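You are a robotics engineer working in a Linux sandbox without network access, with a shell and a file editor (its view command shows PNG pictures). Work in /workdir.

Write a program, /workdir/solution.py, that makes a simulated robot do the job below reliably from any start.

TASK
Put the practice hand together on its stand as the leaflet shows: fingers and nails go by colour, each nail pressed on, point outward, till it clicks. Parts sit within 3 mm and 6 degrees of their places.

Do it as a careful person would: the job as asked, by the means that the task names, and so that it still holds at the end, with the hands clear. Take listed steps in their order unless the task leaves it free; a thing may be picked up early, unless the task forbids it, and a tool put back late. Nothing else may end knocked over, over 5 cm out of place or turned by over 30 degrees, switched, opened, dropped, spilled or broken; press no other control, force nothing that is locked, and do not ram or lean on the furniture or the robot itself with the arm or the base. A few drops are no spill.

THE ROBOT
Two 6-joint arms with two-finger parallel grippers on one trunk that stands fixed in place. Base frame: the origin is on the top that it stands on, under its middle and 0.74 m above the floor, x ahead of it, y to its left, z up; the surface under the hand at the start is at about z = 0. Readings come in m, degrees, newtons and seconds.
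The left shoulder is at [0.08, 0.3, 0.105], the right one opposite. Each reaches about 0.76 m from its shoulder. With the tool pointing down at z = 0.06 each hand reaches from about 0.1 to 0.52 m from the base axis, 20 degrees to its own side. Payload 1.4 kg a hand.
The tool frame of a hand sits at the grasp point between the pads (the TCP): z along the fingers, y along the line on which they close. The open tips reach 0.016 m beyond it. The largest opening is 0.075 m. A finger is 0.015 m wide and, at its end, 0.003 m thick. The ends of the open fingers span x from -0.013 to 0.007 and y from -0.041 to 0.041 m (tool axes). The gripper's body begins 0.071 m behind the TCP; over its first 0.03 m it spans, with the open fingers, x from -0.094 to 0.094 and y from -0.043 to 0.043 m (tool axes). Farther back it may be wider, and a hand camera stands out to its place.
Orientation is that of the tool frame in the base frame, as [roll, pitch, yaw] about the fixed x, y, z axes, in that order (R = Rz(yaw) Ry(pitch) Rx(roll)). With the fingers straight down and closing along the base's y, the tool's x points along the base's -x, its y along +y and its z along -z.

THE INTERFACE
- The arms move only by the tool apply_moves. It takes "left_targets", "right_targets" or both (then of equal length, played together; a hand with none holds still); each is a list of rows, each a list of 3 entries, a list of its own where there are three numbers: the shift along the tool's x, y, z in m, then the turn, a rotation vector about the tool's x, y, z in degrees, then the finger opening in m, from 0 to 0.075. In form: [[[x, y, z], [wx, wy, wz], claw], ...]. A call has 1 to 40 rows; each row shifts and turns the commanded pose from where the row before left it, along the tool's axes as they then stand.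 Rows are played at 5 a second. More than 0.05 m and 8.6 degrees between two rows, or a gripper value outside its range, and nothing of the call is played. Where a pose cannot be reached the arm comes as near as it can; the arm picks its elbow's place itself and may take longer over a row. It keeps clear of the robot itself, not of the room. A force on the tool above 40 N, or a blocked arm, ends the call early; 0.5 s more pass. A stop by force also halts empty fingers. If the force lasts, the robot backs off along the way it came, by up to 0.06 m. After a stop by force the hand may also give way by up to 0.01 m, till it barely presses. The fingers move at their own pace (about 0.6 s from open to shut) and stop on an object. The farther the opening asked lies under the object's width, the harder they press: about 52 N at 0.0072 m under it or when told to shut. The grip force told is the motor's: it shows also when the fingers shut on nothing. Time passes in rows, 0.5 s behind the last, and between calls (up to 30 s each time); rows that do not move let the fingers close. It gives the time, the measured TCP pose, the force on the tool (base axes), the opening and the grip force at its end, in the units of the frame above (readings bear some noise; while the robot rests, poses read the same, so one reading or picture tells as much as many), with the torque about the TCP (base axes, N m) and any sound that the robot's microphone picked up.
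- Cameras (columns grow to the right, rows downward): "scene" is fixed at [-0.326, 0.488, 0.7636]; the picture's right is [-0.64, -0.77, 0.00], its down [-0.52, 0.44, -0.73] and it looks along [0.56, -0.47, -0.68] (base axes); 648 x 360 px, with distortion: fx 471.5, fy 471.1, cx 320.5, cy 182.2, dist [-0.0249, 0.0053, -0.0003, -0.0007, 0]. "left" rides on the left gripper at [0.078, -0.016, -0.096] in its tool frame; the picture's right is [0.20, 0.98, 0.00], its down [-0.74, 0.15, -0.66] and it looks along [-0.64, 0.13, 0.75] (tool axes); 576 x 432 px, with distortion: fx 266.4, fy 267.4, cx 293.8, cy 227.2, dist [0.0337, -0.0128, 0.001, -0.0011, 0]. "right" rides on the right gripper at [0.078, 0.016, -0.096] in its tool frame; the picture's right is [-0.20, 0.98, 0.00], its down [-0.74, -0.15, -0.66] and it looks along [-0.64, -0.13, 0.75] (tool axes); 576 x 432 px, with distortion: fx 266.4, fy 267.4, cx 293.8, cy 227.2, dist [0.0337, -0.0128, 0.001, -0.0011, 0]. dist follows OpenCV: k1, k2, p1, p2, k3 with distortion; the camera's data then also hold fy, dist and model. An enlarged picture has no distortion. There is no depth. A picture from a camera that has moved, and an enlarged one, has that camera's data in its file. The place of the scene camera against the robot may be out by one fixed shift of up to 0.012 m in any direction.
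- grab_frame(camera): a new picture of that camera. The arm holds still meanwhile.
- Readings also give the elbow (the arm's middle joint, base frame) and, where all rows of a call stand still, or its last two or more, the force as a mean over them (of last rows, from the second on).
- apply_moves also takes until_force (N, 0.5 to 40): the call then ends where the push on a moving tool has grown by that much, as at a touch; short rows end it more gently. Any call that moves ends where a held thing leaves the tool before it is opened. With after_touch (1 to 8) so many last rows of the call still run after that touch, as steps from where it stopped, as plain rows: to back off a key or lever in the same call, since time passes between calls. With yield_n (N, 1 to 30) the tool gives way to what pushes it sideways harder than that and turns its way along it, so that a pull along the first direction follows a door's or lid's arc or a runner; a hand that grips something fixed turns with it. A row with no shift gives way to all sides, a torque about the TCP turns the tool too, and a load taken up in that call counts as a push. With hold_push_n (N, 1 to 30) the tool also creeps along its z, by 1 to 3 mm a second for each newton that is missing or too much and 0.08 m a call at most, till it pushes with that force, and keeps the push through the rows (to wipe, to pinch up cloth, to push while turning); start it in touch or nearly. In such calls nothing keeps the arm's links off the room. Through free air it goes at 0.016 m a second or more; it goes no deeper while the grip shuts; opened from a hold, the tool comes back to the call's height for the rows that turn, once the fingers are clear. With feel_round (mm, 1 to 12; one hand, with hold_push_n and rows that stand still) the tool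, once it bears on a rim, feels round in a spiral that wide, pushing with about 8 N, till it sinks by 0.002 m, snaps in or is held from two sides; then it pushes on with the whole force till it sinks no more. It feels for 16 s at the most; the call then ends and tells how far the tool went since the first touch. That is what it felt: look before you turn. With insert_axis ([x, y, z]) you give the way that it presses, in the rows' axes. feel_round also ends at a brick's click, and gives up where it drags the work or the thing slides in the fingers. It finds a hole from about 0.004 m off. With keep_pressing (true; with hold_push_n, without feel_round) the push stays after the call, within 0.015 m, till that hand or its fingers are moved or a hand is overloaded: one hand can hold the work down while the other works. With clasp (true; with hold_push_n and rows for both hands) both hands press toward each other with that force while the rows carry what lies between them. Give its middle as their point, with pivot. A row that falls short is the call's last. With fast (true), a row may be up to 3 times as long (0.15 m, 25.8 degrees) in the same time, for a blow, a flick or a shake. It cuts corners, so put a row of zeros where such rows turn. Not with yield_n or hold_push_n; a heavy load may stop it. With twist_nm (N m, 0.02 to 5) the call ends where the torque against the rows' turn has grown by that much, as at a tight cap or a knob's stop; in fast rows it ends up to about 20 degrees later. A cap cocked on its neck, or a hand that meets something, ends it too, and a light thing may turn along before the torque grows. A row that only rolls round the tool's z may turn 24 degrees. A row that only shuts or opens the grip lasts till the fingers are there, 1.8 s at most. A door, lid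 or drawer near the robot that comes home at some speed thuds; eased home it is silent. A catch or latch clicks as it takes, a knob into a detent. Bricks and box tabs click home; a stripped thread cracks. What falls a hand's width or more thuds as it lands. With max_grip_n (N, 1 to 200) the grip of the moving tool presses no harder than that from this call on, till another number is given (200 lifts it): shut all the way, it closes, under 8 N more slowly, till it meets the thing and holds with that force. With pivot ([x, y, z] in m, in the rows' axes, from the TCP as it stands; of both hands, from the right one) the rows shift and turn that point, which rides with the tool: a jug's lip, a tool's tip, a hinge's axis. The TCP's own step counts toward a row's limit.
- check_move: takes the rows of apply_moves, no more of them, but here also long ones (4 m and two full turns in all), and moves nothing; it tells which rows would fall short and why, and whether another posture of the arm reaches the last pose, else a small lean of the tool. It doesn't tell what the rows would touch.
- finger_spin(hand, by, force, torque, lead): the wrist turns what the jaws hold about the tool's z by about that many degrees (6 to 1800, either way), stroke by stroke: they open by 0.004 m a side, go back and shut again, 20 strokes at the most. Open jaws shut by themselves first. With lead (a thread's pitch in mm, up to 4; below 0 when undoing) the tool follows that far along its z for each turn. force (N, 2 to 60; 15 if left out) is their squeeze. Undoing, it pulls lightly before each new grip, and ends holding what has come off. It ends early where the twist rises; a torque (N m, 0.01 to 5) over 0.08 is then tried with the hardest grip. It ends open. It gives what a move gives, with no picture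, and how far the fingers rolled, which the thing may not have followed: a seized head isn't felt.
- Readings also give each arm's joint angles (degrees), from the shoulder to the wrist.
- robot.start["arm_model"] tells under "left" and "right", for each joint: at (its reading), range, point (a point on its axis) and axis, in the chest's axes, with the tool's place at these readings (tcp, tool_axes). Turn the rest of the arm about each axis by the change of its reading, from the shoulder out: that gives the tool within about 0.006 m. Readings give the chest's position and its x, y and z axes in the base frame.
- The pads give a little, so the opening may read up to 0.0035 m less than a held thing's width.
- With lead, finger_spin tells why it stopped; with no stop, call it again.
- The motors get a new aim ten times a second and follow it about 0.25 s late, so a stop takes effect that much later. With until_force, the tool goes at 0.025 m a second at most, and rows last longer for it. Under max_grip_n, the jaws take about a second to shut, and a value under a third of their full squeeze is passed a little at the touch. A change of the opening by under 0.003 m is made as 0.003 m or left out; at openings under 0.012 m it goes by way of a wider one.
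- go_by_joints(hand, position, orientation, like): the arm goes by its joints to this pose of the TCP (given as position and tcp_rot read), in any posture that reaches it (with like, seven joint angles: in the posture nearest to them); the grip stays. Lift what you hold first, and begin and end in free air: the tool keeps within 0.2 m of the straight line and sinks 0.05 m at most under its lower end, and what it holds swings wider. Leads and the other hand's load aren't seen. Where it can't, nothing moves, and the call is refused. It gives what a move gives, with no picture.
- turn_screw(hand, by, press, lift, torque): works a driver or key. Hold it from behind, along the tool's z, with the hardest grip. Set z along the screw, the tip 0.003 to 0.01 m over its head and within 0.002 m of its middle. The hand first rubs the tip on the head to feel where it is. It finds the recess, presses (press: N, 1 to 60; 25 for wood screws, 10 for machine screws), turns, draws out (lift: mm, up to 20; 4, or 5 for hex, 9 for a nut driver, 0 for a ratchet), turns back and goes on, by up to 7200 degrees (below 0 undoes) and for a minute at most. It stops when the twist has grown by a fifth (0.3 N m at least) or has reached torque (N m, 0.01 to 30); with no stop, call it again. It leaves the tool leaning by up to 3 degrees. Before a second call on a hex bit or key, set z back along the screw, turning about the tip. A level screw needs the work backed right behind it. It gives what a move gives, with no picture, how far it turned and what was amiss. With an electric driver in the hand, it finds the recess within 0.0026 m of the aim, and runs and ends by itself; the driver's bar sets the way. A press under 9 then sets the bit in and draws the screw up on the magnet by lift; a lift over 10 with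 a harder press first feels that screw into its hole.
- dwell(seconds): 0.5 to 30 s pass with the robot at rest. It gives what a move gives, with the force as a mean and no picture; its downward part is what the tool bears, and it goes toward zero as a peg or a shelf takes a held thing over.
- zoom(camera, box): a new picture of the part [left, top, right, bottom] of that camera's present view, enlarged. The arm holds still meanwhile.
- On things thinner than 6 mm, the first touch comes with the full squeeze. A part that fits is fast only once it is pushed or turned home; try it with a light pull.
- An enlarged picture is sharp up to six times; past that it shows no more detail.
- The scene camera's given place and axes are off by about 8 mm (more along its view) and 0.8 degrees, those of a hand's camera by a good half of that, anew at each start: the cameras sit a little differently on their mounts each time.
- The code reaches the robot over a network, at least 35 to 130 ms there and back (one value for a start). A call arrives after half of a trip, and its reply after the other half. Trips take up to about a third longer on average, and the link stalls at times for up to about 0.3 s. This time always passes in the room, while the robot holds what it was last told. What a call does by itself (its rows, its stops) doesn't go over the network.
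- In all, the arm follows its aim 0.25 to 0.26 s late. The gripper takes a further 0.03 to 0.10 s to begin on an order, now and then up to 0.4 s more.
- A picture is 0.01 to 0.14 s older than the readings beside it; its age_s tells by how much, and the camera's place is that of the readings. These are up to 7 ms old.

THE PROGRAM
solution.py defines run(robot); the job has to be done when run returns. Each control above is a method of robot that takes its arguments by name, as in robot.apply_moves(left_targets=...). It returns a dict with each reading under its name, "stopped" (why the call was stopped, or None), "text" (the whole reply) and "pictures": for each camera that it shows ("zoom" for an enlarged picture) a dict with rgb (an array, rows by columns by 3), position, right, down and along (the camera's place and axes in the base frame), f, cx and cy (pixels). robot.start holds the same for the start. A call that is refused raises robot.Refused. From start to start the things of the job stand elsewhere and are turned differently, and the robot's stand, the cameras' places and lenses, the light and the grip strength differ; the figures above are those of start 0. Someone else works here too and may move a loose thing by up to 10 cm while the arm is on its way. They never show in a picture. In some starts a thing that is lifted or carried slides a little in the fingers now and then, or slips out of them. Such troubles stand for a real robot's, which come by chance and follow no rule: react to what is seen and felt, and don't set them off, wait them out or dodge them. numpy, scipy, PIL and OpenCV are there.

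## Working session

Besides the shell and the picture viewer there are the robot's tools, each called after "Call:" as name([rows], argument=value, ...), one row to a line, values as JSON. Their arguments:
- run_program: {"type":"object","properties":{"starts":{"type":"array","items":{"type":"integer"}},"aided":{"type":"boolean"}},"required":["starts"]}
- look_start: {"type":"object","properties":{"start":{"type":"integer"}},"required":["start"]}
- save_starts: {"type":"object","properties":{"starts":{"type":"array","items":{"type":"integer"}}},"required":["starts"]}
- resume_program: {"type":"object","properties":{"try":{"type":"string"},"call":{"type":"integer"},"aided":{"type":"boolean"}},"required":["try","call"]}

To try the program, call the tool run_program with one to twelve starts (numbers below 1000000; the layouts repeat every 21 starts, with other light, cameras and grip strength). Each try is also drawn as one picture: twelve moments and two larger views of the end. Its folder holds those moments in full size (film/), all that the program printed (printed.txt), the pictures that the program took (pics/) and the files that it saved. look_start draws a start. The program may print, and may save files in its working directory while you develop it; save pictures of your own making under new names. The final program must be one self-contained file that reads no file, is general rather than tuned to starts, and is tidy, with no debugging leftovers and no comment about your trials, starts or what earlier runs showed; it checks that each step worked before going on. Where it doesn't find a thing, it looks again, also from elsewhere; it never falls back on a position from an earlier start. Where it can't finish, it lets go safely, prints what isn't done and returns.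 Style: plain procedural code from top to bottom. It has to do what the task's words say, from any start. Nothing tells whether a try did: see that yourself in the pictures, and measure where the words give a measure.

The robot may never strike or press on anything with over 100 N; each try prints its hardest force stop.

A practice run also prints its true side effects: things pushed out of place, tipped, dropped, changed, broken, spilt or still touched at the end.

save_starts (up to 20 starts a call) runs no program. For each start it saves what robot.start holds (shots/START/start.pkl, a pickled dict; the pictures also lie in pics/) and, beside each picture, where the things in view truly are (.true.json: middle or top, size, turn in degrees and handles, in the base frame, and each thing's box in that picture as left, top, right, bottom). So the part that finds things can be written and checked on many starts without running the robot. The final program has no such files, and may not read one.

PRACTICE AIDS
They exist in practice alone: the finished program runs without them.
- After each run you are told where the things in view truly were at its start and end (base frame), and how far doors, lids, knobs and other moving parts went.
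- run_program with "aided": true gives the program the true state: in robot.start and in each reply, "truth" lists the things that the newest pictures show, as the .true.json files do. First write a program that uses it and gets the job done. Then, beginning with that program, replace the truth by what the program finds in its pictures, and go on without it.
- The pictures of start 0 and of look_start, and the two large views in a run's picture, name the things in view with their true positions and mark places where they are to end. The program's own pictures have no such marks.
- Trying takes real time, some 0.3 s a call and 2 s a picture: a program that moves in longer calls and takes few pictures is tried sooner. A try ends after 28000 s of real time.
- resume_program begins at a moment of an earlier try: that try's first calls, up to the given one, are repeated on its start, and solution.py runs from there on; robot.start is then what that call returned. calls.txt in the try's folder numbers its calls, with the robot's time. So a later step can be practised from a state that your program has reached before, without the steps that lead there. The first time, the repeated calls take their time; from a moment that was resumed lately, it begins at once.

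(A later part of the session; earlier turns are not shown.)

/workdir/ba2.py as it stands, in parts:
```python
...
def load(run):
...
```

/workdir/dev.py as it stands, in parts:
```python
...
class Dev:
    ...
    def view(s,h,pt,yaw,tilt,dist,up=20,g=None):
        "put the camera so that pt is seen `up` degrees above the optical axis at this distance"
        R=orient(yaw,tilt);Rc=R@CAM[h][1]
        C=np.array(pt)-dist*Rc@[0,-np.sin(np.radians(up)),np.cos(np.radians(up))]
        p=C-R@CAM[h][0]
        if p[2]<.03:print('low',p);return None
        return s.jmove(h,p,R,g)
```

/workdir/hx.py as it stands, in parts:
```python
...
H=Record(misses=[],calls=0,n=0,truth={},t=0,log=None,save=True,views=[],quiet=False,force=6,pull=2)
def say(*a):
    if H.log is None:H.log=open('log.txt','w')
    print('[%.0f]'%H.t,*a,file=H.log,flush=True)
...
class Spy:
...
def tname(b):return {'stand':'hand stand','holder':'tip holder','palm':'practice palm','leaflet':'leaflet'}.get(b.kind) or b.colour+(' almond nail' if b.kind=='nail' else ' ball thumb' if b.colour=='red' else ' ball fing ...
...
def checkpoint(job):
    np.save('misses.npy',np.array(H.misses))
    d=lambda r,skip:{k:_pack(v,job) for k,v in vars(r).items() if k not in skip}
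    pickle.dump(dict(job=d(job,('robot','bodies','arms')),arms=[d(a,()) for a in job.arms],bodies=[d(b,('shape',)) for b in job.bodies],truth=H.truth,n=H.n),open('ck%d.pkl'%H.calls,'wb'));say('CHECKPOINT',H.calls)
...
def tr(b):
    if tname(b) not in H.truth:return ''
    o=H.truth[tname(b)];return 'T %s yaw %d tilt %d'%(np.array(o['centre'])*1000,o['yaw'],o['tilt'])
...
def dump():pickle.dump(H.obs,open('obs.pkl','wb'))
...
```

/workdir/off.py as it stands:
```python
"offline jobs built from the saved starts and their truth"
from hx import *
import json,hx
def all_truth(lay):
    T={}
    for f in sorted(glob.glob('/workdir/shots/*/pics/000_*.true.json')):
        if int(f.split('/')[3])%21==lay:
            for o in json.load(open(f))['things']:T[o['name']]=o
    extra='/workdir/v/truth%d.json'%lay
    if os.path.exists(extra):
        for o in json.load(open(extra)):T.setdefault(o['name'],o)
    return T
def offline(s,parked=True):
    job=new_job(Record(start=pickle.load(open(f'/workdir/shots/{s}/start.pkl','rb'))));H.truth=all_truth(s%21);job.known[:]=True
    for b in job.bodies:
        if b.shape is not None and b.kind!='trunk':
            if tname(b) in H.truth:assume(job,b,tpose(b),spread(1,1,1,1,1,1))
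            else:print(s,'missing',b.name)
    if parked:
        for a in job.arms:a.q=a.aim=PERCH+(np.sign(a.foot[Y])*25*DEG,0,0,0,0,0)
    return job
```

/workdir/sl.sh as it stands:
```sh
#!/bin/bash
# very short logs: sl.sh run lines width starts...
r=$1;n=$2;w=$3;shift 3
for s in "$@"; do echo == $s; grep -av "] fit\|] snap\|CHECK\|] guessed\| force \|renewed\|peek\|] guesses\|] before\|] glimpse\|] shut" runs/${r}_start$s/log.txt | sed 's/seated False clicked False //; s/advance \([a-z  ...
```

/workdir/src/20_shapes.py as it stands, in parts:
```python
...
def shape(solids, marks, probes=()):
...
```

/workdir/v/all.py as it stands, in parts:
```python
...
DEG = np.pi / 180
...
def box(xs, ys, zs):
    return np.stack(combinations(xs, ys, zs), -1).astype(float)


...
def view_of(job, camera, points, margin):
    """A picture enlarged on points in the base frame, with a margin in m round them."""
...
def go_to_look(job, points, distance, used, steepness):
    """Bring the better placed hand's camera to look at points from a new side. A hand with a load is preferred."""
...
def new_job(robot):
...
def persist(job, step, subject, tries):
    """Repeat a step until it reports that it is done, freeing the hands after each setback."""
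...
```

```bash
cd /workdir && ./sl.sh 041 1,6000 150 25 | awk -F'[][]' '($2>=2492 && $2<2800) || ($2>=5290 && $2<5750)' | grep -av "stops so far" | cut -c1-150 | head -90
```

```text
[2492] advance palm [-0.7 1.1 -0.2 0.2 0.2 0.2] seated True clicked False T [515. -28. 23.] yaw 5 tilt 0
[2492] DONE palm TRUE off [-0.4 -0.1 0. 1.] tilt 0
[2492] advance red finger [2. -0.5 0.4 0.2 -0.5 -1.5] seated True clicked False T [453. -12. 20.] yaw 64 tilt 0
[2492] DONE red finger TRUE off [0.1 1. -0.5 -3.2] tilt 0
[2492] advance yellow finger [0.9 -0.8 0. -0. 0.1 -0.2] seated True clicked False T [470. 59. 20.] yaw 27 tilt 0
[2492] DONE yellow finger TRUE off [0.3 -0.6 -0.5 -0.2] tilt 0
[2495] examine palm True [0.7, 0.7, 0.0, 0.0] [521.3 -23.5 10.9 5.1 0.6 0.2] T [515. -28. 23.] yaw 5 tilt 0
[2498] examine green finger False [0.1, 0.1, 0.1, 0.1] [508.3 37.9 12.2 -10.7 4.7 15.9] T [502. 75. 20.] yaw 7 tilt 0
[2506] examine green finger False [0.4, 0.1, 0.1, 0.1] [500.3 32.3 20.6 8.1 -2.1 87.] T [502. 75. 20.] yaw 7 tilt 0
[2515] examine green finger False [0.8, 0.3, 0.2, 0.2] [501.2 33.4 20.5 9.2 -2.3 86.8] T [502. 75. 20.] yaw 7 tilt 0
[2522] survey 418 left 2 1 0 1 1 1 0 0 1 0 0 1 0 0
[2529] survey 419 scene 2 1 0 0 1 1 0 0 1 0 0 1 0 0
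[2536] survey 420 left 2 1 0 1 1 1 0 0 1 0 0 0 0 0
[2542] survey 421 left 2 1 0 1 1 1 0 0 1 0 0 0 0 0
[2556] survey 422 right 2 1 0 1 1 1 0 0 1 0 0 0 0 0
[2563] survey 423 scene 2 1 0 0 1 1 0 0 1 0 0 0 0 0
[2574] survey 424 left 1 1 0 0 1 1 0 0 1 0 0 0 0 0
[2584] survey 425 left 1 1 0 1 1 0 0 0 1 0 0 0 0 0
[2598] survey 426 right 1 1 0 1 1 0 0 0 1 0 0 0 0 0
[2598] SETBACK the green finger is nowhere to be seen
[2602] survey 427 right 1 1 0 1 1 1 0 0 1 0 0 0 0 6
[2613] survey 428 scene 2 1 0 1 2 1 0 0 1 0 0 0 0 6
[2622] survey 429 left 1 1 0 1 2 1 0 0 1 0 0 0 1 7
[2627] survey 430 left 1 1 0 1 2 1 0 0 1 0 0 0 1 7
[2643] survey 431 right 1 1 0 1 2 1 0 0 1 0 0 0 1 7
[2650] survey 432 scene 1 1 0 1 2 1 0 0 1 0 0 0 1 7
[2661] survey 433 left 1 1 0 1 2 1 0 0 1 0 0 0 1 7
[2670] survey 434 left 1 1 0 1 2 1 0 0 1 0 0 0 1 14
[2685] survey 435 right 1 1 0 1 2 1 0 0 1 0 0 0 1 14
[2685] SETBACK the green finger is nowhere to be seen
[2690] survey 436 right 1 1 0 1 2 1 0 0 1 0 0 0 1 14
[2698] survey 437 scene 1 1 0 1 2 1 0 0 1 0 0 0 1 14
[2707] survey 438 left 1 1 0 1 2 1 0 0 1 2 0 0 1 7
[2712] survey 439 left 1 1 0 1 2 1 0 0 1 2 0 0 1 7
[2728] survey 440 right 1 1 0 1 2 1 0 0 1 2 0 0 1 7
[2736] survey 441 scene 1 1 0 1 2 1 0 0 1 2 0 0 1 7
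[2748] survey 442 left 1 1 0 1 2 1 0 0 1 2 0 0 1 7
[2757] survey 443 left 1 1 0 1 2 1 0 0 1 2 0 0 1 7
[2770] survey 444 right 1 1 0 1 2 1 0 0 1 2 0 0 1 7
[2770] SETBACK the green finger is nowhere to be seen
[2774] survey 445 right 1 1 0 1 2 1 0 0 1 2 0 0 1 5
[2783] survey 446 scene 1 1 0 1 2 1 0 0 1 2 0 0 1 5
[2791] survey 447 left 1 1 0 1 2 1 0 0 1 2 0 0 1 10
[2796] survey 448 left 1 1 0 1 2 1 0 0 1 0 0 0 1 10
[5298] pressed 0 0 False [-9.7 7.4 -13.1] [-9.4 8.6 -6.2 2. 3.1 -0.] TRUE off [-14.3 19. -3.2 13.] tilt 6
[5299] SETBACK the red nail has shifted in the jaws
[5299] FAILED red nail TRUE off [-6.8 12.3 22.8 13.] tilt 9
[5299] deliver [-5.2 14.5 14.4 -78.2 6.1 120.1] seat 9.2 rest inf [227. -235.]
[5304] SETBACK the red nail has shifted in the jaws
[5306] deliver [-5.2 14.5 14.4 -78.2 6.1 120.1] seat 9.1 rest inf [71. -123.]
[5311] SETBACK the red nail has shifted in the jaws
[5313] deliver [-5.2 14.5 14.4 -78.2 6.1 120.1] seat 9.1 rest inf [235. -253.]
[5318] SETBACK the red nail has shifted in the jaws
[5323] examine palm True [0.7, 0.7, 0.6, 0.3] [426.3 -71.4 12.1 -52.2 0.2 -0.] T [420. -67. 23.] yaw -52 tilt 0
[5327] examine yellow finger False [0.2, 0.2, 0.2, 0.2] [450.4 -10.7 12. -30.4 2.8 -1.2] T [468. 19. 20.] yaw -29 tilt 0
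[5333] examine yellow finger True [0.7, 0.6, 0.2, 0.2] [452.5 -7.8 12.3 -29. 2.3 1.] T [468. 19. 20.] yaw -29 tilt 0
[5338] examine yellow nail True [0.8, 0.8, 0.8, 0.8] [484.1 49.1 22.7 -29.4 -1.8 -0.8] T [485. 49. 22.] yaw -30 tilt 3
[5344] examine yellow nail True [1.6, 1.6, 1.6, 1.5] [485.8 45.2 18.5 -29.4 -3. -44.] T [485. 49. 22.] yaw -30 tilt 3
[5344] adv yellow nail T [485. 49. 22.] yaw -30 tilt 3
[5344] pinch left merit -0.9 opening 29 [5.4 -8.8 10.4 -95.3 -35.4 179.3] [[-0. -7.3 2.7]]
[5365] down [-1.1 2. 0.4 1. 1. -0.1] T [485. 49. 22.] yaw -30 tilt 3
[5369] lifted T [487. 48. 36.] yaw -33 tilt 6 15.1
[5369] deliver [-0.1 -8.7 9.4 -89.6 -3.1 -178.5] seat inf rest 4.2 [397. 105.]
[5371] DESYNC left [19. -1.9 -18. 1.5 -4.1 0.4] at [-27.3 33.4 77.4 72.3 19. 95.8]
[5372] SETBACK the left arm was held up
[5373] adv yellow nail T [420. 105. 78.] yaw -32 tilt 4
[5373] deliver [-0.1 -8.7 9.4 -89.6 -3.1 -178.5] seat inf rest 3.3 [421. 133.]
[5382] rev TRUE off [0.1 0. 0.8 -2.] tilt 2
[5382] adv yellow nail T [418. 131. 22.] yaw -24 tilt 2
[5382] pick left [-4.4 -7.8 14.3 -90. 16. -153.] cost 2.5
[5387] SETBACK the yellow nail is not where it was
[5390] examine yellow nail True [0.8, 0.5, 0.4, 0.4] [417.4 130.9 22.7 -25. -2.5 -1.5] T [418. 131. 22.] yaw -24 tilt 2
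[5399] examine yellow nail True [1.5, 0.7, 0.6, 0.6] [417.3 129.4 22.8 -24.3 -2.5 -3.3] T [418. 131. 22.] yaw -24 tilt 2
[5399] adv yellow nail T [418. 131. 22.] yaw -24 tilt 2
[5399] pick left [-4.7 -4.4 15.3 90. -16. 162.] cost 2.5
[5410] deliver [-4.4 -7.1 13.3 88.6 -16.8 155.] seat 2.2 rest 3.7 [383. 115.]
[5413] SETBACK the yellow finger is not where it was
[5415] examine yellow finger False [0.1, 0.0, 0.0, 0.0] [423. -18.2 27.2 -23. 3.7 -147.1] T [410. -3. 86.] yaw -23 tilt 9
[5419] examine yellow finger False [0.1, 0.1, 0.1, 0.0] [420.8 -8.1 1.2 -30.8 0.3 1.2] T [455. 41. 92.] yaw -10 tilt 59
[5425] examine yellow finger False [0.2, 0.1, 0.1, 0.1] [418.6 -11.1 3. -32.3 0.5 0.6] T [394. 68. 71.] yaw -106 tilt 31
[5429] survey 817 left 2 2 42 1 2 100 101 0 1 80 1 43 0 4
[5429] survey 818 scene 2 0 42 1 1 194 101 1 1 79 0 43 1 10
[5437] examine yellow finger False [0.1, 0.0, -0.0, -0.0] [534.9 -86.6 13.1 -63.4 -9. 144.5] T [517. -28. 98.] yaw -62 tilt 30
[5440] examine yellow finger False [0.1, 0.0, 0.0, -0.0] [534.9 -86.6 13.1 -63.4 -9. 144.5] T [541. -102. 83.] yaw -39 tilt 17
[5449] examine yellow finger False [0.1, 0.0, 0.0, 0.0] [534.9 -86.6 13.1 -63.4 -9. 144.5] T [606. -42. 41.] yaw 176 tilt 62
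[5458] survey 822 left 2 0 42 1 1 251 101 1 1 129 2 43 1 1
[5469] survey 823 left 2 0 2 1 1 136 101 1 1 296 0 43 1 1
[5475] survey 824 left 2 0 2 1 1 182 101 1 1 144 2 43 1 18
[5475] survey 825 scene 2 0 0 1 1 183 101 0 1 144 3 43 1 18
[5489] survey 826 left 2 0 0 1 0 313 101 0 1 208 2 43 1 18
```

```bash
cd /workdir && python3 -c "
import pickle,glob
for n in (980,1260,1592,2830,3861):
    t=pickle.load(open('runs/041_start25/ck%d.pkl'%n,'rb'))['truth']
    print(n,[(k[:6],v['centre'][2],v['tilt']) for k,v in t.items() if 'nail' in k])
t=pickle.load(open('runs/041_start19/ck971.pkl','rb'))['truth']
for k,v in t.items():print(k,{a:b for a,b in v.items() if a not in('box','name')})
"; ls runs/041_start19 | grep -v "^f[0-9]\|^ck"; cat t9.py | head -40; cat ex.py | head -60
```

```text
980 [('red al', 0.02, 100), ('yellow', 0.022, 2), ('green ', 0.023, 7), ('blue a', 0.006, 24), ('purple', 0.006, 24)]
1260 [('red al', 0.02, 100), ('yellow', 0.022, 2), ('green ', 0.023, 7), ('blue a', 0.022, 0), ('purple', 0.006, 24)]
1592 [('red al', 0.02, 100), ('yellow', 0.022, 2), ('green ', 0.023, 7), ('blue a', 0.022, 0), ('purple', 0.018, 170)]
2830 [('red al', 0.02, 100), ('yellow', 0.022, 2), ('green ', 0.023, 7), ('blue a', 0.022, 0), ('purple', 0.018, 170)]
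3861 [('red al', 0.049, 8), ('yellow', 0.022, 3), ('green ', 0.023, 7), ('blue a', 0.022, 0), ('purple', 0.018, 170)]
hand stand {'centre': [0.288, 0.171, 0.015], 'size': [0.215, 0.253, 0.029], 'yaw': 88.0, 'tilt': 0, 'foot_top_z': [0.0, 0.029]}
practice palm {'centre': [0.331, 0.17, 0.023], 'size': [0.103, 0.151, 0.021], 'yaw': 87.0, 'tilt': 0, 'foot_top_z': [0.012, 0.033]}
red ball thumb {'centre': [0.307, 0.11, 0.02], 'size': [0.019, 0.063, 0.016], 'yaw': 149.0, 'tilt': 0, 'foot_top_z': [0.012, 0.028]}
yellow ball finger {'centre': [0.238, 0.137, 0.02], 'size': [0.017, 0.083, 0.016], 'yaw': 109.0, 'tilt': 0, 'foot_top_z': [0.012, 0.028]}
green ball finger {'centre': [0.226, 0.17, 0.02], 'size': [0.018, 0.092, 0.016], 'yaw': 92.0, 'tilt': 0, 'foot_top_z': [0.012, 0.028]}
blue ball finger {'centre': [0.235, 0.202, 0.02], 'size': [0.017, 0.085, 0.016], 'yaw': 75.0, 'tilt': 0, 'foot_top_z': [0.012, 0.028]}
purple ball finger {'centre': [0.259, 0.228, 0.02], 'size': [0.016, 0.069, 0.016], 'yaw': 57.0, 'tilt': 0, 'foot_top_z': [0.012, 0.028]}
red almond nail {'centre': [0.295, 0.089, 0.023], 'size': [0.016, 0.028, 0.012], 'yaw': 148.0, 'tilt': 0, 'foot_top_z': [0.017, 0.029]}
yellow almond nail {'centre': [0.206, 0.126, 0.023], 'size': [0.016, 0.028, 0.012], 'yaw': 107.0, 'tilt': 3, 'foot_top_z': [0.016, 0.03]}
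green almond nail {'centre': [0.187, 0.169, 0.022], 'size': [0.016, 0.028, 0.012], 'yaw': 91.0, 'tilt': 0, 'foot_top_z': [0.016, 0.029]}
blue almond nail {'centre': [0.201, 0.212, 0.023], 'size': [0.016, 0.028, 0.012], 'yaw': 74.0, 'tilt': 2, 'foot_top_z': [0.016, 0.03]}
purple almond nail {'centre': [0.236, 0.243, 0.021], 'size': [0.016, 0.028, 0.012], 'yaw': 57.0, 'tilt': 0, 'foot_top_z': [0.015, 0.028]}
tip holder {'centre': [0.346, -0.158, 0.01], 'size': [0.22, 0.044, 0.02], 'yaw': 91.0, 'tilt': 0, 'foot_top_z': [0.0, 0.02]}
leaflet {'centre': [0.598, 0.039, 0.133], 'size': [0.42, 0.193, 0.265], 'yaw': -77.0, 'tilt': 0, 'foot_top_z': [0.0, 0.265]}
tall glass {'centre': [0.69, -0.449, 0.075], 'size': [0.064, 0.062, 0.15], 'yaw': -90.0, 'tilt': 0, 'foot_top_z': [0.0, 0.15]}
art brush {'centre': [0.712, -0.445, 0.126], 'size': [0.225, 0.009, 0.01], 'yaw': 8.0, 'tilt': 90, 'foot_top_z': [0.014, 0.239]}
calls.txt
film
film.png
log.txt
misses.npy
pics
printed.txt
solution.py
from off import *
for s in (1,2,4,6,7,14,15,16):
    job=offline(s);b=job.palm;room=survey_room(job,[b]);print('layout',s,euler(b.pose)[[0,1,3]])
    for arm in job.arms:
      for rep in range(1):
        t=time.time();p=best_pinch(job,room,arm,b);L=p.grasp
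        print('   ',arm.side,'merit %.1f op %.0f'%(p.merit,p.opening/MM),carry(L,[PAD])[0]*1000,'tilt %.0f lean %.0f'%(np.arcsin(L[2,0])/DEG,np.arcsin(L[2,1])/DEG),'dir %.0f'%(np.arctan(L[1,1]/L[0,1])/DEG),'%.1fs'%(time.time()-t))
from hx import *
import hx,traceback
def begin(robot):
    job=new_job(Spy(robot))
    say('leaflet',H.truth['leaflet']['centre'],H.truth['leaflet']['yaw'])
    for a in job.arms:
        renew_aim(job,a);follow(job,a,sweep(a,a.q,np.r_[a.q[0],LOOKOUT[1:]]));calibrate_camera(job,a)
        pass_through(job,a,[PERCH,PERCH+(np.sign(a.foot[Y])*25*DEG,0,0,0,0,0)])
    snap(job,job.scene)
    say('leaflet',H.truth['leaflet']['centre'],H.truth['leaflet']['yaw'])
    for a in job.arms:snap(job,a.camera)
    for b in [job.leaflet,job.stand,job.holder]+job.parts:
        if tname(b) in H.truth:assume(job,b,tpose(b),spread(3,3,.3,.3,.3,2) if b.kind!='nail' else spread(3,3,1,3,3,3));b.seen=True
    for n in job.nails:
        if H.truth[tname(n)]['tilt']!=24 or H.truth[tname(n)]['centre'][2]>.007:n.seen=False
    hull_table(job)
    for a in job.arms[::-1]:
        near=sorted(job.fingers,key=lambda b:abs(length(b.pose[:2,3]-a.foot[:2])-.33))[:2]
        tour(job,a,near+near+[job.stand])
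    say('leaflet',H.truth['leaflet']['centre'],H.truth['leaflet']['yaw'])
    return job
def tour(job,a,bs,dist=.22):
    park(job,other_arm(job,a));used=[]
    for b in bs:
        d=take_vantage(job,a,corners_of(b),dist,used)
        if d is not None:used.append(d);look_at(job,a.camera,b)
def identify(job,a,b,n=3):
    o=H.truth[tname(b)];c=np.array(o['centre']);gs=[]
    for k,r in enumerate(rests_of(b)):
        for t in (0,np.pi):
            P=spin(Z,o['yaw']*DEG+t)@r;P[:3,3]=c;gs.append(Record(pose=P,score=0,tag='%d/%d'%(k,t)))
    used=[];save=H.save
    for k in range(n):
        d=take_vantage(job,a,c[None],.18,used,40*DEG);used+=[d]*(d is not None);assume(job,b,gs[0].pose,spread(3,3,3,10,10,10))
        v=view_of(job,a.camera,corners_of(b),.012);H.save=False;H.quiet=True
        try_guesses(job,v,b,gs,spread(2,2,2,8,8,8) if k==0 else spread(1.5,1.5,1.5,4,4,4));H.save=save;H.quiet=False
        say('guesses',b.name,[(g.tag,round(g.score,2)) for g in gs[:5]])
        assume(job,b,gs[0].pose,spread(2,2,2,3,3,3));observe(job,v,b)
    say('identified',b.name,euler(b.pose),tr(b))
def find(job,b):
    if not hasattr(job.robot.r,'w'):snap(job,job.scene)
    a=min(job.arms,key=lambda a:abs(length(tpose(b)[:2,3]-a.foot[:2])-.33)+(a.load is not None));park(job,other_arm(job,a))
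    if b.kind=='nail':identify(job,a,b,2)
    else:assume(job,b,tpose(b),spread(3,3,.3,.3,.3,2));tour(job,a,[b,b],.28)
    b.seen=True;b.seated=in_seat(b);settle(job,b)
hx.find=find
def do(job,parts):
    for b in parts:
        try:ok=install(job,b)
        except Exception:say('EXC',traceback.format_exc()[-900:]);return
        say('DONE' if ok else 'FAILED',b.name,toff(b));checkpoint(job)
        if not ok:return
```

```bash
cd /workdir && cat >> hx.py <<'EOF'
_print=print
def print(*a,**k):
    if k.get('file') is not None or H.log is None:_print(*a,**k)
def startup(robot):
    job=new_job(Spy(robot))
    for arm in job.arms:persist(job,wake,arm,3)
    persist(job,take_stock,job.things,2)
    for arm in job.arms:persist(job,learn_arm,arm,2)
    checkpoint(job);return job
def keep_view(view,body,name):
    pickle.dump(dict(image=(view.image*255+.5).astype(np.uint8),focal=view.focal,centre=view.centre,size=view.size,pose=view.pose,cam=view.camera.name,gains=view.camera.gains,brightness=view.camera.brightness,name=body.name,guess=body.pose,truth=H.truth.get(tname(body))),open(name,'wb'))
EOF
cat > solution.py <<'EOF'
import sys; sys.path.insert(0,'/workdir')
import hx,traceback
from hx import *
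def run(robot):
    try:
        job=startup(robot)
        for b in job.nails:
            used=[]
            for k in range(3):
                c=np.array(H.truth[tname(b)]['centre'])
                try:cam=go_to_look(job,c[None],0.185,used,(42,42,30)[k]*DEG)
                except Setback as e:say('no look',e);continue
                v=view_of(job,cam,c+box((-.014,.014),(-.014,.014),(-.006,.006)),0.012)
                keep_view(v,b,'n_%s_%d.pkl'%(b.colour,k))
            say(b.name,tr(b))
        checkpoint(job)
    except Exception:hx.say('EXC',traceback.format_exc()[-1200:])
EOF
```

```text
(no output)
```

Call:
run_program(starts=[442,443,445,446,448,449,452,453,455,458], aided=true)

```text
start 442: the program ran to its end; ended at 220 s after 103 calls; force stops 0; side effects: none; picture: runs/042_start442/film.png
truly, at the start (base frame, m): hand stand middle [0.508, -0.066, 0.015], turned 9.0 degrees; practice palm middle [0.712, 0.081, 0.011], turned -6.0 degrees; red ball thumb middle [0.04, 0.122, 0.008], turned -101.0 degrees; yellow ball finger middle [0.3, 0.124, 0.008], turned 8.0 degrees; green ball finger middle [0.092, -0.014, 0.008], turned -22.0 degrees; blue ball finger middle [0.352, 0.148, 0.008], turned 15.0 degrees; purple ball finger middle [0.226, 0.085, 0.008], turned 3.0 degrees; red almond nail middle [0.336, 0.011, 0.006], turned -155.0 degrees; yellow almond nail middle [0.176, 0.032, 0.006], turned 51.0 degrees; green almond nail middle [0.377, 0.07, 0.006], turned 52.0 degrees; leaflet middle [0.58, -0.344, 0.133], turned 175.0 degrees; tip holder middle [0.245, -0.047, 0.01], turned 0.0 degrees
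truly, at the end (base frame, m): hand stand middle [0.508, -0.066, 0.015], turned 9.0 degrees; practice palm middle [0.712, 0.081, 0.011], turned -6.0 degrees; red ball thumb middle [0.04, 0.122, 0.008], turned -101.0 degrees; yellow ball finger middle [0.3, 0.124, 0.008], turned 8.0 degrees; green ball finger middle [0.092, -0.014, 0.008], turned -22.0 degrees; blue ball finger middle [0.352, 0.148, 0.008], turned 15.0 degrees; purple ball finger middle [0.226, 0.085, 0.008], turned 3.0 degrees; red almond nail middle [0.336, 0.011, 0.006], turned -155.0 degrees; yellow almond nail middle [0.176, 0.032, 0.006], turned 51.0 degrees; green almond nail middle [0.377, 0.07, 0.006], turned 52.0 degrees; blue almond nail middle [0.277, -0.236, 0.006], turned 4.0 degrees; purple almond nail middle [0.203, -0.147, 0.006], turned 79.0 degrees; tip holder middle [0.245, -0.047, 0.01], turned 0.0 degrees; leaflet middle [0.58, -0.344, 0.133], turned 175.0 degrees; tall glass middle [-0.049, -0.39, 0.075], turned 180.0 degrees; art brush middle [-0.035, -0.405, 0.125], turned -85.0 degrees

start 443: the program ran to its end; ended at 213 s after 112 calls; force stops 0; side effects: none; picture: runs/042_start443/film.png
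truly, at the start (base frame, m): hand stand middle [0.494, -0.021, 0.015], turned -3.0 degrees; practice palm middle [0.744, -0.133, 0.011], turned 49.0 degrees; red ball thumb middle [0.187, 0.056, 0.008], turned -98.0 degrees; yellow ball finger middle [0.297, 0.069, 0.008], turned 108.0 degrees; green ball finger middle [0.135, 0.162, 0.008], turned 3.0 degrees; blue ball finger middle [0.415, 0.202, 0.008], turned 62.0 degrees; purple ball finger middle [0.211, 0.197, 0.008], turned 159.0 degrees; red almond nail middle [0.29, 0.0, 0.006], turned -93.0 degrees; yellow almond nail middle [0.124, 0.13, 0.009], turned -98.0 degrees; green almond nail middle [0.346, -0.074, 0.02], turned -4.0 degrees; blue almond nail middle [0.287, -0.08, 0.011], turned -167.0 degrees; purple almond nail middle [0.236, -0.015, 0.006], turned -154.0 degrees; leaflet middle [0.446, -0.352, 0.133], turned -178.0 degrees; tip holder middle [0.254, -0.072, 0.01], turned -4.0 degrees
truly, at the end (base frame, m): hand stand middle [0.494, -0.021, 0.015], turned -3.0 degrees; practice palm middle [0.744, -0.133, 0.011], turned 49.0 degrees; red ball thumb middle [0.09, 0.05, 0.008], turned -95.0 degrees; yellow ball finger middle [0.297, 0.069, 0.008], turned 108.0 degrees; green ball finger middle [0.135, 0.162, 0.008], turned 3.0 degrees; blue ball finger middle [0.415, 0.202, 0.008], turned 62.0 degrees; purple ball finger middle [0.211, 0.197, 0.008], turned 159.0 degrees; red almond nail middle [0.29, 0.0, 0.006], turned -93.0 degrees; yellow almond nail middle [0.124, 0.13, 0.009], turned -98.0 degrees; green almond nail middle [0.346, -0.074, 0.02], turned -4.0 degrees; blue almond nail middle [0.287, -0.08, 0.011], turned -167.0 degrees; purple almond nail middle [0.236, -0.015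, 0.006], turned -154.0 degrees; tip holder middle [0.254, -0.072, 0.01], turned -4.0 degrees; leaflet middle [0.446, -0.352, 0.133], turned -178.0 degrees; tall glass middle [-0.049, -0.39, 0.075], turned 180.0 degrees

start 445: the program ran to its end; ended at 185 s after 94 calls; force stops 0; side effects: none; picture: runs/042_start445/film.png
truly, at the start (base frame, m): hand stand middle [0.511, 0.015, 0.015], turned 4.0 degrees; practice palm middle [0.752, 0.102, 0.011], turned -128.0 degrees; red ball thumb middle [0.159, -0.105, 0.008], turned 89.0 degrees; yellow ball finger middle [0.281, 0.048, 0.008], turned -6.0 degrees; green ball finger middle [0.081, 0.156, 0.008], turned 78.0 degrees; blue ball finger middle [0.346, 0.066, 0.008], turned 9.0 degrees; purple ball finger middle [0.198, 0.046, 0.008], turned -91.0 degrees; red almond nail middle [0.275, -0.052, 0.012], turned -36.0 degrees; yellow almond nail middle [0.09, 0.078, 0.006], turned 5.0 degrees; green almond nail middle [0.326, -0.104, 0.006], turned 92.0 degrees; blue almond nail middle [0.229, -0.143, 0.006], turned 173.0 degrees; purple almond nail middle [0.136, 0.026, 0.006], turned 14.0 degrees; leaflet middle [0.552, -0.259, 0.133], turned -176.0 degrees; tip holder middle [0.245, -0.047, 0.01], turned 0.0 degrees; art brush middle [-0.045, -0.412, 0.126], turned -82.0 degrees; tall glass middle [-0.049, -0.39, 0.075], turned 180.0 degrees
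truly, at the end (base frame, m): hand stand middle [0.511, 0.015, 0.015], turned 4.0 degrees; practice palm middle [0.752, 0.102, 0.011], turned -128.0 degrees; red ball thumb middle [0.159, -0.105, 0.008], turned 89.0 degrees; yellow ball finger middle [0.298, 0.111, 0.008], turned -5.0 degrees; green ball finger middle [0.081, 0.156, 0.008], turned 78.0 degrees; blue ball finger middle [0.346, 0.066, 0.008], turned 9.0 degrees; purple ball finger middle [0.198, 0.046, 0.008], turned -91.0 degrees; red almond nail middle [0.275, -0.052, 0.012], turned -36.0 degrees; yellow almond nail middle [0.09, 0.078, 0.006], turned 5.0 degrees; green almond nail middle [0.326, -0.104, 0.006], turned 92.0 degrees; blue almond nail middle [0.229, -0.143, 0.006], turned 173.0 degrees; purple almond nail middle [0.136, 0.026, 0.006], turned 14.0 degrees; tip holder middle [0.245, -0.047, 0.01], turned 0.0 degrees

start 446: the program ran to its end; ended at 202 s after 105 calls; force stops 0; side effects: none; picture: runs/042_start446/film.png
truly, at the start (base frame, m): hand stand middle [0.291, 0.148, 0.015], turned -94.0 degrees; practice palm middle [0.331, 0.398, 0.011], turned -25.0 degrees; red ball thumb middle [0.127, -0.064, 0.008], turned 8.0 degrees; yellow ball finger middle [0.125, -0.002, 0.008], turned 89.0 degrees; green ball finger middle [0.24, -0.364, 0.008], turned -67.0 degrees; blue ball finger middle [0.234, -0.008, 0.008], turned 104.0 degrees; purple ball finger middle [0.055, -0.113, 0.008], turned 59.0 degrees; red almond nail middle [0.307, -0.125, 0.006], turned -9.0 degrees; yellow almond nail middle [0.437, -0.271, 0.006], turned 164.0 degrees; green almond nail middle [0.245, -0.108, 0.006], turned -126.0 degrees; blue almond nail middle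 [0.375, -0.093, 0.011], turned 108.0 degrees; purple almond nail middle [0.159, -0.163, 0.006], turned -148.0 degrees; tip holder middle [0.37, -0.108, 0.01], turned 82.0 degrees; leaflet middle [0.56, 0.117, 0.133], turned -84.0 degrees; tall glass middle [0.64, -0.449, 0.075], turned -90.0 degrees; art brush middle [0.655, -0.435, 0.125], turned 5.0 degrees
truly, at the end (base frame, m): hand stand middle [0.291, 0.148, 0.015], turned -94.0 degrees; practice palm middle [0.331, 0.398, 0.011], turned -25.0 degrees; red ball thumb middle [0.127, -0.064, 0.008], turned 8.0 degrees; yellow ball finger middle [0.125, -0.002, 0.008], turned 89.0 degrees; green ball finger middle [0.24, -0.364, 0.008], turned -67.0 degrees; blue ball finger middle [0.234, -0.008, 0.008], turned 104.0 degrees; purple ball finger middle [0.055, -0.113, 0.008], turned 59.0 degrees; red almond nail middle [0.307, -0.125, 0.006], turned -9.0 degrees; yellow almond nail middle [0.437, -0.271, 0.006], turned 164.0 degrees; green almond nail middle [0.245, -0.108, 0.006], turned -126.0 degrees; purple almond nail middle [0.159, -0.163, 0.006], turned -148.0 degrees; tip holder middle [0.37, -0.108, 0.01], turned 82.0 degrees; leaflet middle [0.56, 0.117, 0.133], turned -84.0 degrees

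start 448: the program ran to its end; ended at 211 s after 107 calls; force stops 0; side effects: none; picture: runs/042_start448/film.png
truly, at the start (base frame, m): hand stand middle [0.48, -0.054, 0.015], turned -1.0 degrees; practice palm middle [0.72, -0.03, 0.011], turned -162.0 degrees; red ball thumb middle [0.04, 0.078, 0.008], turned 95.0 degrees; yellow ball finger middle [0.289, 0.07, 0.008], turned 0.0 degrees; green ball finger middle [0.142, 0.179, 0.008], turned -53.0 degrees; blue ball finger middle [0.369, 0.141, 0.008], turned 115.0 degrees; purple ball finger middle [0.21, 0.059, 0.008], turned 169.0 degrees; red almond nail middle [0.293, 0.142, 0.006], turned -117.0 degrees; yellow almond nail middle [0.156, 0.01, 0.006], turned 57.0 degrees; green almond nail middle [0.339, 0.041, 0.006], turned -22.0 degrees; blue almond nail middle [0.238, -0.005, 0.006], turned 26.0 degrees; purple almond nail middle [0.174, -0.036, 0.005], turned -72.0 degrees; leaflet middle [0.59, -0.332, 0.133], turned 172.0 degrees; tip holder middle [0.217, -0.074, 0.01], turned -7.0 degrees
truly, at the end (base frame, m): hand stand middle [0.48, -0.054, 0.015], turned -1.0 degrees; practice palm middle [0.72, -0.03, 0.011], turned -162.0 degrees; red ball thumb middle [0.04, 0.078, 0.008], turned 95.0 degrees; yellow ball finger middle [0.289, 0.07, 0.008], turned 0.0 degrees; green ball finger middle [0.142, 0.179, 0.008], turned -53.0 degrees; blue ball finger middle [0.369, 0.141, 0.008], turned 115.0 degrees; purple ball finger middle [0.21, 0.059, 0.008], turned 169.0 degrees; red almond nail middle [0.293, 0.142, 0.006], turned -117.0 degrees; yellow almond nail middle [0.156, 0.01, 0.006], turned 57.0 degrees; green almond nail middle [0.339, 0.041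, 0.006], turned -22.0 degrees; blue almond nail middle [0.238, -0.005, 0.006], turned 26.0 degrees; purple almond nail middle [0.174, -0.036, 0.005], turned -72.0 degrees; tip holder middle [0.217, -0.074, 0.01], turned -7.0 degrees; tall glass middle [-0.049, -0.39, 0.075], turned 180.0 degrees; art brush middle [-0.035, -0.405, 0.125], turned -85.0 degrees; art brush middle [-0.045, -0.412, 0.126], turned -82.0 degrees

start 449: the program ran to its end; ended at 197 s after 105 calls; force stops 0; side effects: none; picture: runs/042_start449/film.png
truly, at the start (base frame, m): hand stand middle [0.348, 0.148, 0.015], turned 83.0 degrees; practice palm middle [0.224, 0.454, 0.011], turned 153.0 degrees; red ball thumb middle [0.23, -0.118, 0.008], turned 44.0 degrees; yellow ball finger middle [0.251, -0.046, 0.008], turned -72.0 degrees; green ball finger middle [0.144, -0.245, 0.008], turned 21.0 degrees; blue ball finger middle [0.081, -0.02, 0.008], turned 10.0 degrees; purple ball finger middle [0.173, -0.039, 0.008], turned -173.0 degrees; red almond nail middle [0.381, -0.062, 0.006], turned -88.0 degrees; yellow almond nail middle [0.454, -0.121, 0.006], turned -83.0 degrees; green almond nail middle [0.343, -0.013, 0.02], turned 90.0 degrees; blue almond nail middle [0.32, -0.158, 0.006], turned -103.0 degrees; purple almond nail middle [0.524, -0.086, 0.006], turned -152.0 degrees; leaflet middle [0.629, 0.271, 0.133], turned -85.0 degrees; tip holder middle [0.347, -0.105, 0.01], turned 90.0 degrees; tall glass middle [0.69, -0.399, 0.075], turned -90.0 degrees
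truly, at the end (base frame, m): hand stand middle [0.348, 0.148, 0.015], turned 83.0 degrees; practice palm middle [0.224, 0.454, 0.011], turned 153.0 degrees; red ball thumb middle [0.23, -0.118, 0.008], turned 44.0 degrees; yellow ball finger middle [0.251, -0.046, 0.008], turned -72.0 degrees; green ball finger middle [0.144, -0.245, 0.008], turned 21.0 degrees; blue ball finger middle [0.081, -0.02, 0.008], turned 10.0 degrees; purple ball finger middle [0.173, -0.039, 0.008], turned -173.0 degrees; red almond nail middle [0.381, -0.062, 0.006], turned -88.0 degrees; yellow almond nail middle [0.454, -0.121, 0.006], turned -83.0 degrees; green almond nail middle [0.343, -0.013, 0.02], turned 90.0 degrees; blue almond nail middle [0.32, -0.158, 0.006], turned -103.0 degrees; purple almond nail middle [0.524, -0.086, 0.006], turned -152.0 degrees; tip holder middle [0.347, -0.105, 0.01], turned 90.0 degrees; tall glass middle [0.69, -0.399, 0.075], turned -90.0 degrees; leaflet middle [0.629, 0.271, 0.133], turned -85.0 degrees

start 452: the program ran to its end; ended at 250 s after 143 calls; force stops 0; side effects: none; picture: runs/042_start452/film.png
truly, at the start (base frame, m): hand stand middle [0.342, 0.127, 0.015], turned 96.0 degrees; practice palm middle [0.215, 0.363, 0.011], turned -43.0 degrees; red ball thumb middle [0.137, 0.159, 0.008], turned -165.0 degrees; yellow ball finger middle [0.207, -0.107, 0.008], turned -85.0 degrees; green ball finger middle [0.208, -0.314, 0.008], turned 154.0 degrees; blue ball finger middle [0.205, -0.049, 0.008], turned -58.0 degrees; purple ball finger middle [0.252, -0.157, 0.008], turned 103.0 degrees; red almond nail middle [0.428, -0.068, 0.006], turned -52.0 degrees; yellow almond nail middle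 [0.354, -0.289, 0.006], turned -170.0 degrees; green almond nail middle [0.277, -0.031, 0.006], turned -124.0 degrees; blue almond nail middle [0.295, -0.159, 0.006], turned 162.0 degrees; tip holder middle [0.343, -0.16, 0.01], turned 85.0 degrees; leaflet middle [0.656, 0.131, 0.133], turned -92.0 degrees; tall glass middle [0.69, -0.449, 0.075], turned -90.0 degrees; art brush middle [0.705, -0.435, 0.125], turned 5.0 degrees; art brush middle [0.697, -0.468, 0.126], turned -72.0 degrees
truly, at the end (base frame, m): hand stand middle [0.342, 0.127, 0.015], turned 96.0 degrees; practice palm middle [0.215, 0.363, 0.011], turned -43.0 degrees; red ball thumb middle [0.137, 0.159, 0.008], turned -165.0 degrees; yellow ball finger middle [0.207, -0.107, 0.008], turned -85.0 degrees; green ball finger middle [0.208, -0.314, 0.008], turned 154.0 degrees; blue ball finger middle [0.205, -0.049, 0.008], turned -58.0 degrees; purple ball finger middle [0.252, -0.157, 0.008], turned 103.0 degrees; red almond nail middle [0.428, -0.068, 0.006], turned -52.0 degrees; yellow almond nail middle [0.354, -0.289, 0.006], turned -170.0 degrees; green almond nail middle [0.277, -0.031, 0.006], turned -124.0 degrees; blue almond nail middle [0.295, -0.159, 0.006], turned 162.0 degrees; purple almond nail middle [0.215, -0.208, 0.006], turned -27.0 degrees; tip holder middle [0.343, -0.16, 0.01], turned 85.0 degrees

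start 453: the program ran to its end; ended at 195 s after 107 calls; force stops 0; side effects: none; picture: runs/042_start453/film.png
truly, at the start (base frame, m): hand stand middle [0.252, -0.058, 0.015], turned -101.0 degrees; practice palm middle [0.297, 0.169, 0.011], turned -118.0 degrees; red ball thumb middle [0.142, -0.277, 0.008], turned -2.0 degrees; yellow ball finger middle [0.232, -0.304, 0.008], turned 82.0 degrees; blue ball finger middle [0.049, -0.148, 0.008], turned -4.0 degrees; purple ball finger middle [0.264, -0.36, 0.008], turned 98.0 degrees; red almond nail middle [0.304, -0.312, 0.006], turned 31.0 degrees; yellow almond nail middle [0.226, -0.429, 0.006], turned 79.0 degrees; green almond nail middle [0.371, -0.229, 0.006], turned 144.0 degrees; blue almond nail middle [0.399, -0.364, 0.005], turned 153.0 degrees; purple almond nail middle [0.375, -0.424, 0.02], turned 101.0 degrees; tip holder middle [0.369, -0.378, 0.01], turned 101.0 degrees; leaflet middle [0.609, -0.062, 0.133], turned -85.0 degrees
truly, at the end (base frame, m): hand stand middle [0.252, -0.058, 0.015], turned -101.0 degrees; practice palm middle [0.297, 0.169, 0.011], turned -118.0 degrees; red ball thumb middle [0.142, -0.277, 0.008], turned -2.0 degrees; yellow ball finger middle [0.232, -0.304, 0.008], turned 82.0 degrees; green ball finger middle [0.321, -0.567, 0.008], turned 66.0 degrees; blue ball finger middle [0.049, -0.148, 0.008], turned -4.0 degrees; purple ball finger middle [0.264, -0.36, 0.008], turned 98.0 degrees; red almond nail middle [0.304, -0.312, 0.006], turned 31.0 degrees; yellow almond nail middle [0.226, -0.429, 0.006], turned 79.0 degrees; green almond nail middle [0.371, -0.229, 0.006], turned 144.0 degrees; blue almond nail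 middle [0.399, -0.364, 0.005], turned 153.0 degrees; purple almond nail middle [0.375, -0.424, 0.02], turned 101.0 degrees; tip holder middle [0.369, -0.378, 0.01], turned 101.0 degrees; tall glass middle [0.69, -0.649, 0.075], turned -90.0 degrees; art brush middle [0.705, -0.635, 0.125], turned 5.0 degrees; art brush middle [0.712, -0.645, 0.126], turned 8.0 degrees

start 455: the program ran to its end; ended at 199 s after 104 calls; force stops 0; side effects: none; picture: runs/042_start455/film.png
truly, at the start (base frame, m): hand stand middle [0.493, -0.023, 0.015], turned 0.0 degrees; practice palm middle [0.749, 0.09, 0.011], turned -125.0 degrees; red ball thumb middle [0.299, 0.193, 0.008], turned -104.0 degrees; yellow ball finger middle [0.285, 0.077, 0.008], turned -11.0 degrees; green ball finger middle [0.098, 0.055, 0.008], turned -92.0 degrees; blue ball finger middle [0.465, 0.18, 0.008], turned 4.0 degrees; purple ball finger middle [0.353, 0.062, 0.008], turned 174.0 degrees; red almond nail middle [0.344, -0.116, 0.006], turned 39.0 degrees; yellow almond nail middle [0.228, -0.128, 0.006], turned 136.0 degrees; green almond nail middle [0.373, -0.039, 0.006], turned 23.0 degrees; blue almond nail middle [0.234, 0.049, 0.006], turned -94.0 degrees; purple almond nail middle [0.168, -0.139, 0.006], turned -123.0 degrees; leaflet middle [0.536, -0.321, 0.133], turned -170.0 degrees; tip holder middle [0.245, -0.047, 0.01], turned 0.0 degrees
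truly, at the end (base frame, m): hand stand middle [0.493, -0.023, 0.015], turned 0.0 degrees; practice palm middle [0.749, 0.09, 0.011], turned -125.0 degrees; red ball thumb middle [0.299, 0.193, 0.008], turned -104.0 degrees; yellow ball finger middle [0.285, 0.077, 0.008], turned -11.0 degrees; green ball finger middle [0.098, 0.055, 0.008], turned -92.0 degrees; blue ball finger middle [0.465, 0.18, 0.008], turned 4.0 degrees; purple ball finger middle [0.353, 0.062, 0.008], turned 174.0 degrees; red almond nail middle [0.344, -0.116, 0.006], turned 39.0 degrees; yellow almond nail middle [0.228, -0.128, 0.006], turned 136.0 degrees; green almond nail middle [0.373, -0.039, 0.006], turned 23.0 degrees; blue almond nail middle [0.234, 0.049, 0.006], turned -94.0 degrees; purple almond nail middle [0.168, -0.139, 0.006], turned -123.0 degrees; tip holder middle [0.245, -0.047, 0.01], turned 0.0 degrees; leaflet middle [0.536, -0.321, 0.133], turned -170.0 degrees

start 458: the program ran to its end; ended at 185 s after 93 calls; force stops 0; side effects: none; picture: runs/042_start458/film.png
truly, at the start (base frame, m): hand stand middle [0.398, -0.196, 0.015], turned 134.0 degrees; practice palm middle [0.243, -0.004, 0.011], turned -39.0 degrees; red ball thumb middle [0.53, -0.506, 0.008], turned 168.0 degrees; yellow ball finger middle [0.313, -0.398, 0.008], turned 168.0 degrees; green ball finger middle [0.484, -0.632, 0.008], turned 143.0 degrees; blue ball finger middle [0.357, -0.492, 0.008], turned 47.0 degrees; purple ball finger middle [0.438, -0.459, 0.008], turned 156.0 degrees; red almond nail middle [0.532, -0.329, 0.02], turned 135.0 degrees; yellow almond nail middle [0.718, -0.337, 0.006], turned 110.0 degrees; green almond nail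 middle [0.484, -0.392, 0.006], turned 169.0 degrees; blue almond nail middle [0.599, -0.219, 0.006], turned -139.0 degrees; purple almond nail middle [0.564, -0.445, 0.006], turned -130.0 degrees; leaflet middle [0.556, 0.057, 0.133], turned -44.0 degrees; cotton bud pot middle [0.065, 0.631, 0.048], turned -45.0 degrees
truly, at the end (base frame, m): hand stand middle [0.398, -0.196, 0.015], turned 134.0 degrees; practice palm middle [0.243, -0.004, 0.011], turned -39.0 degrees; red ball thumb middle [0.439, -0.536, 0.008], turned 172.0 degrees; yellow ball finger middle [0.313, -0.398, 0.008], turned 168.0 degrees; green ball finger middle [0.484, -0.632, 0.008], turned 143.0 degrees; blue ball finger middle [0.357, -0.492, 0.008], turned 47.0 degrees; purple ball finger middle [0.438, -0.459, 0.008], turned 156.0 degrees; red almond nail middle [0.532, -0.329, 0.02], turned 135.0 degrees; yellow almond nail middle [0.718, -0.337, 0.006], turned 110.0 degrees; green almond nail middle [0.484, -0.392, 0.006], turned 169.0 degrees; blue almond nail middle [0.599, -0.219, 0.006], turned -139.0 degrees; purple almond nail middle [0.564, -0.445, 0.006], turned -130.0 degrees; tip holder middle [0.567, -0.359, 0.01], turned 135.0 degrees
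```

```bash
cd /workdir && cat > n1.py <<'EOF'
import pickle,glob,cv2,numpy as np
fs=sorted(glob.glob('runs/042_start*/n_*.pkl'));print(len(fs))
ims=[]
for f in fs:
    d=pickle.load(open(f,'rb'));t=d['truth']
    if t['tilt']!=24 and not(t['centre'][2]>.015):
        im=(255*(d['image'][:,:,::-1]/255.)**.75).astype(np.uint8);h,w=im.shape[:2]
        im=cv2.resize(im[h//8:-h//8,w//5:-w//5],(200,186))
        cv2.putText(im,'%s %s t%d z%d'%(f[14:17],f[-5],t['tilt'],t['centre'][2]*1000),(2,14),0,.45,(0,0,0),1);ims.append(im)
print(len(ims))
while len(ims)%9:ims.append(0*ims[0])
cv2.imwrite('v/a.png',np.vstack([np.hstack(ims[i:i+9]) for i in range(0,len(ims),9)]))
EOF
python3 n1.py
```

```text
150
33
```

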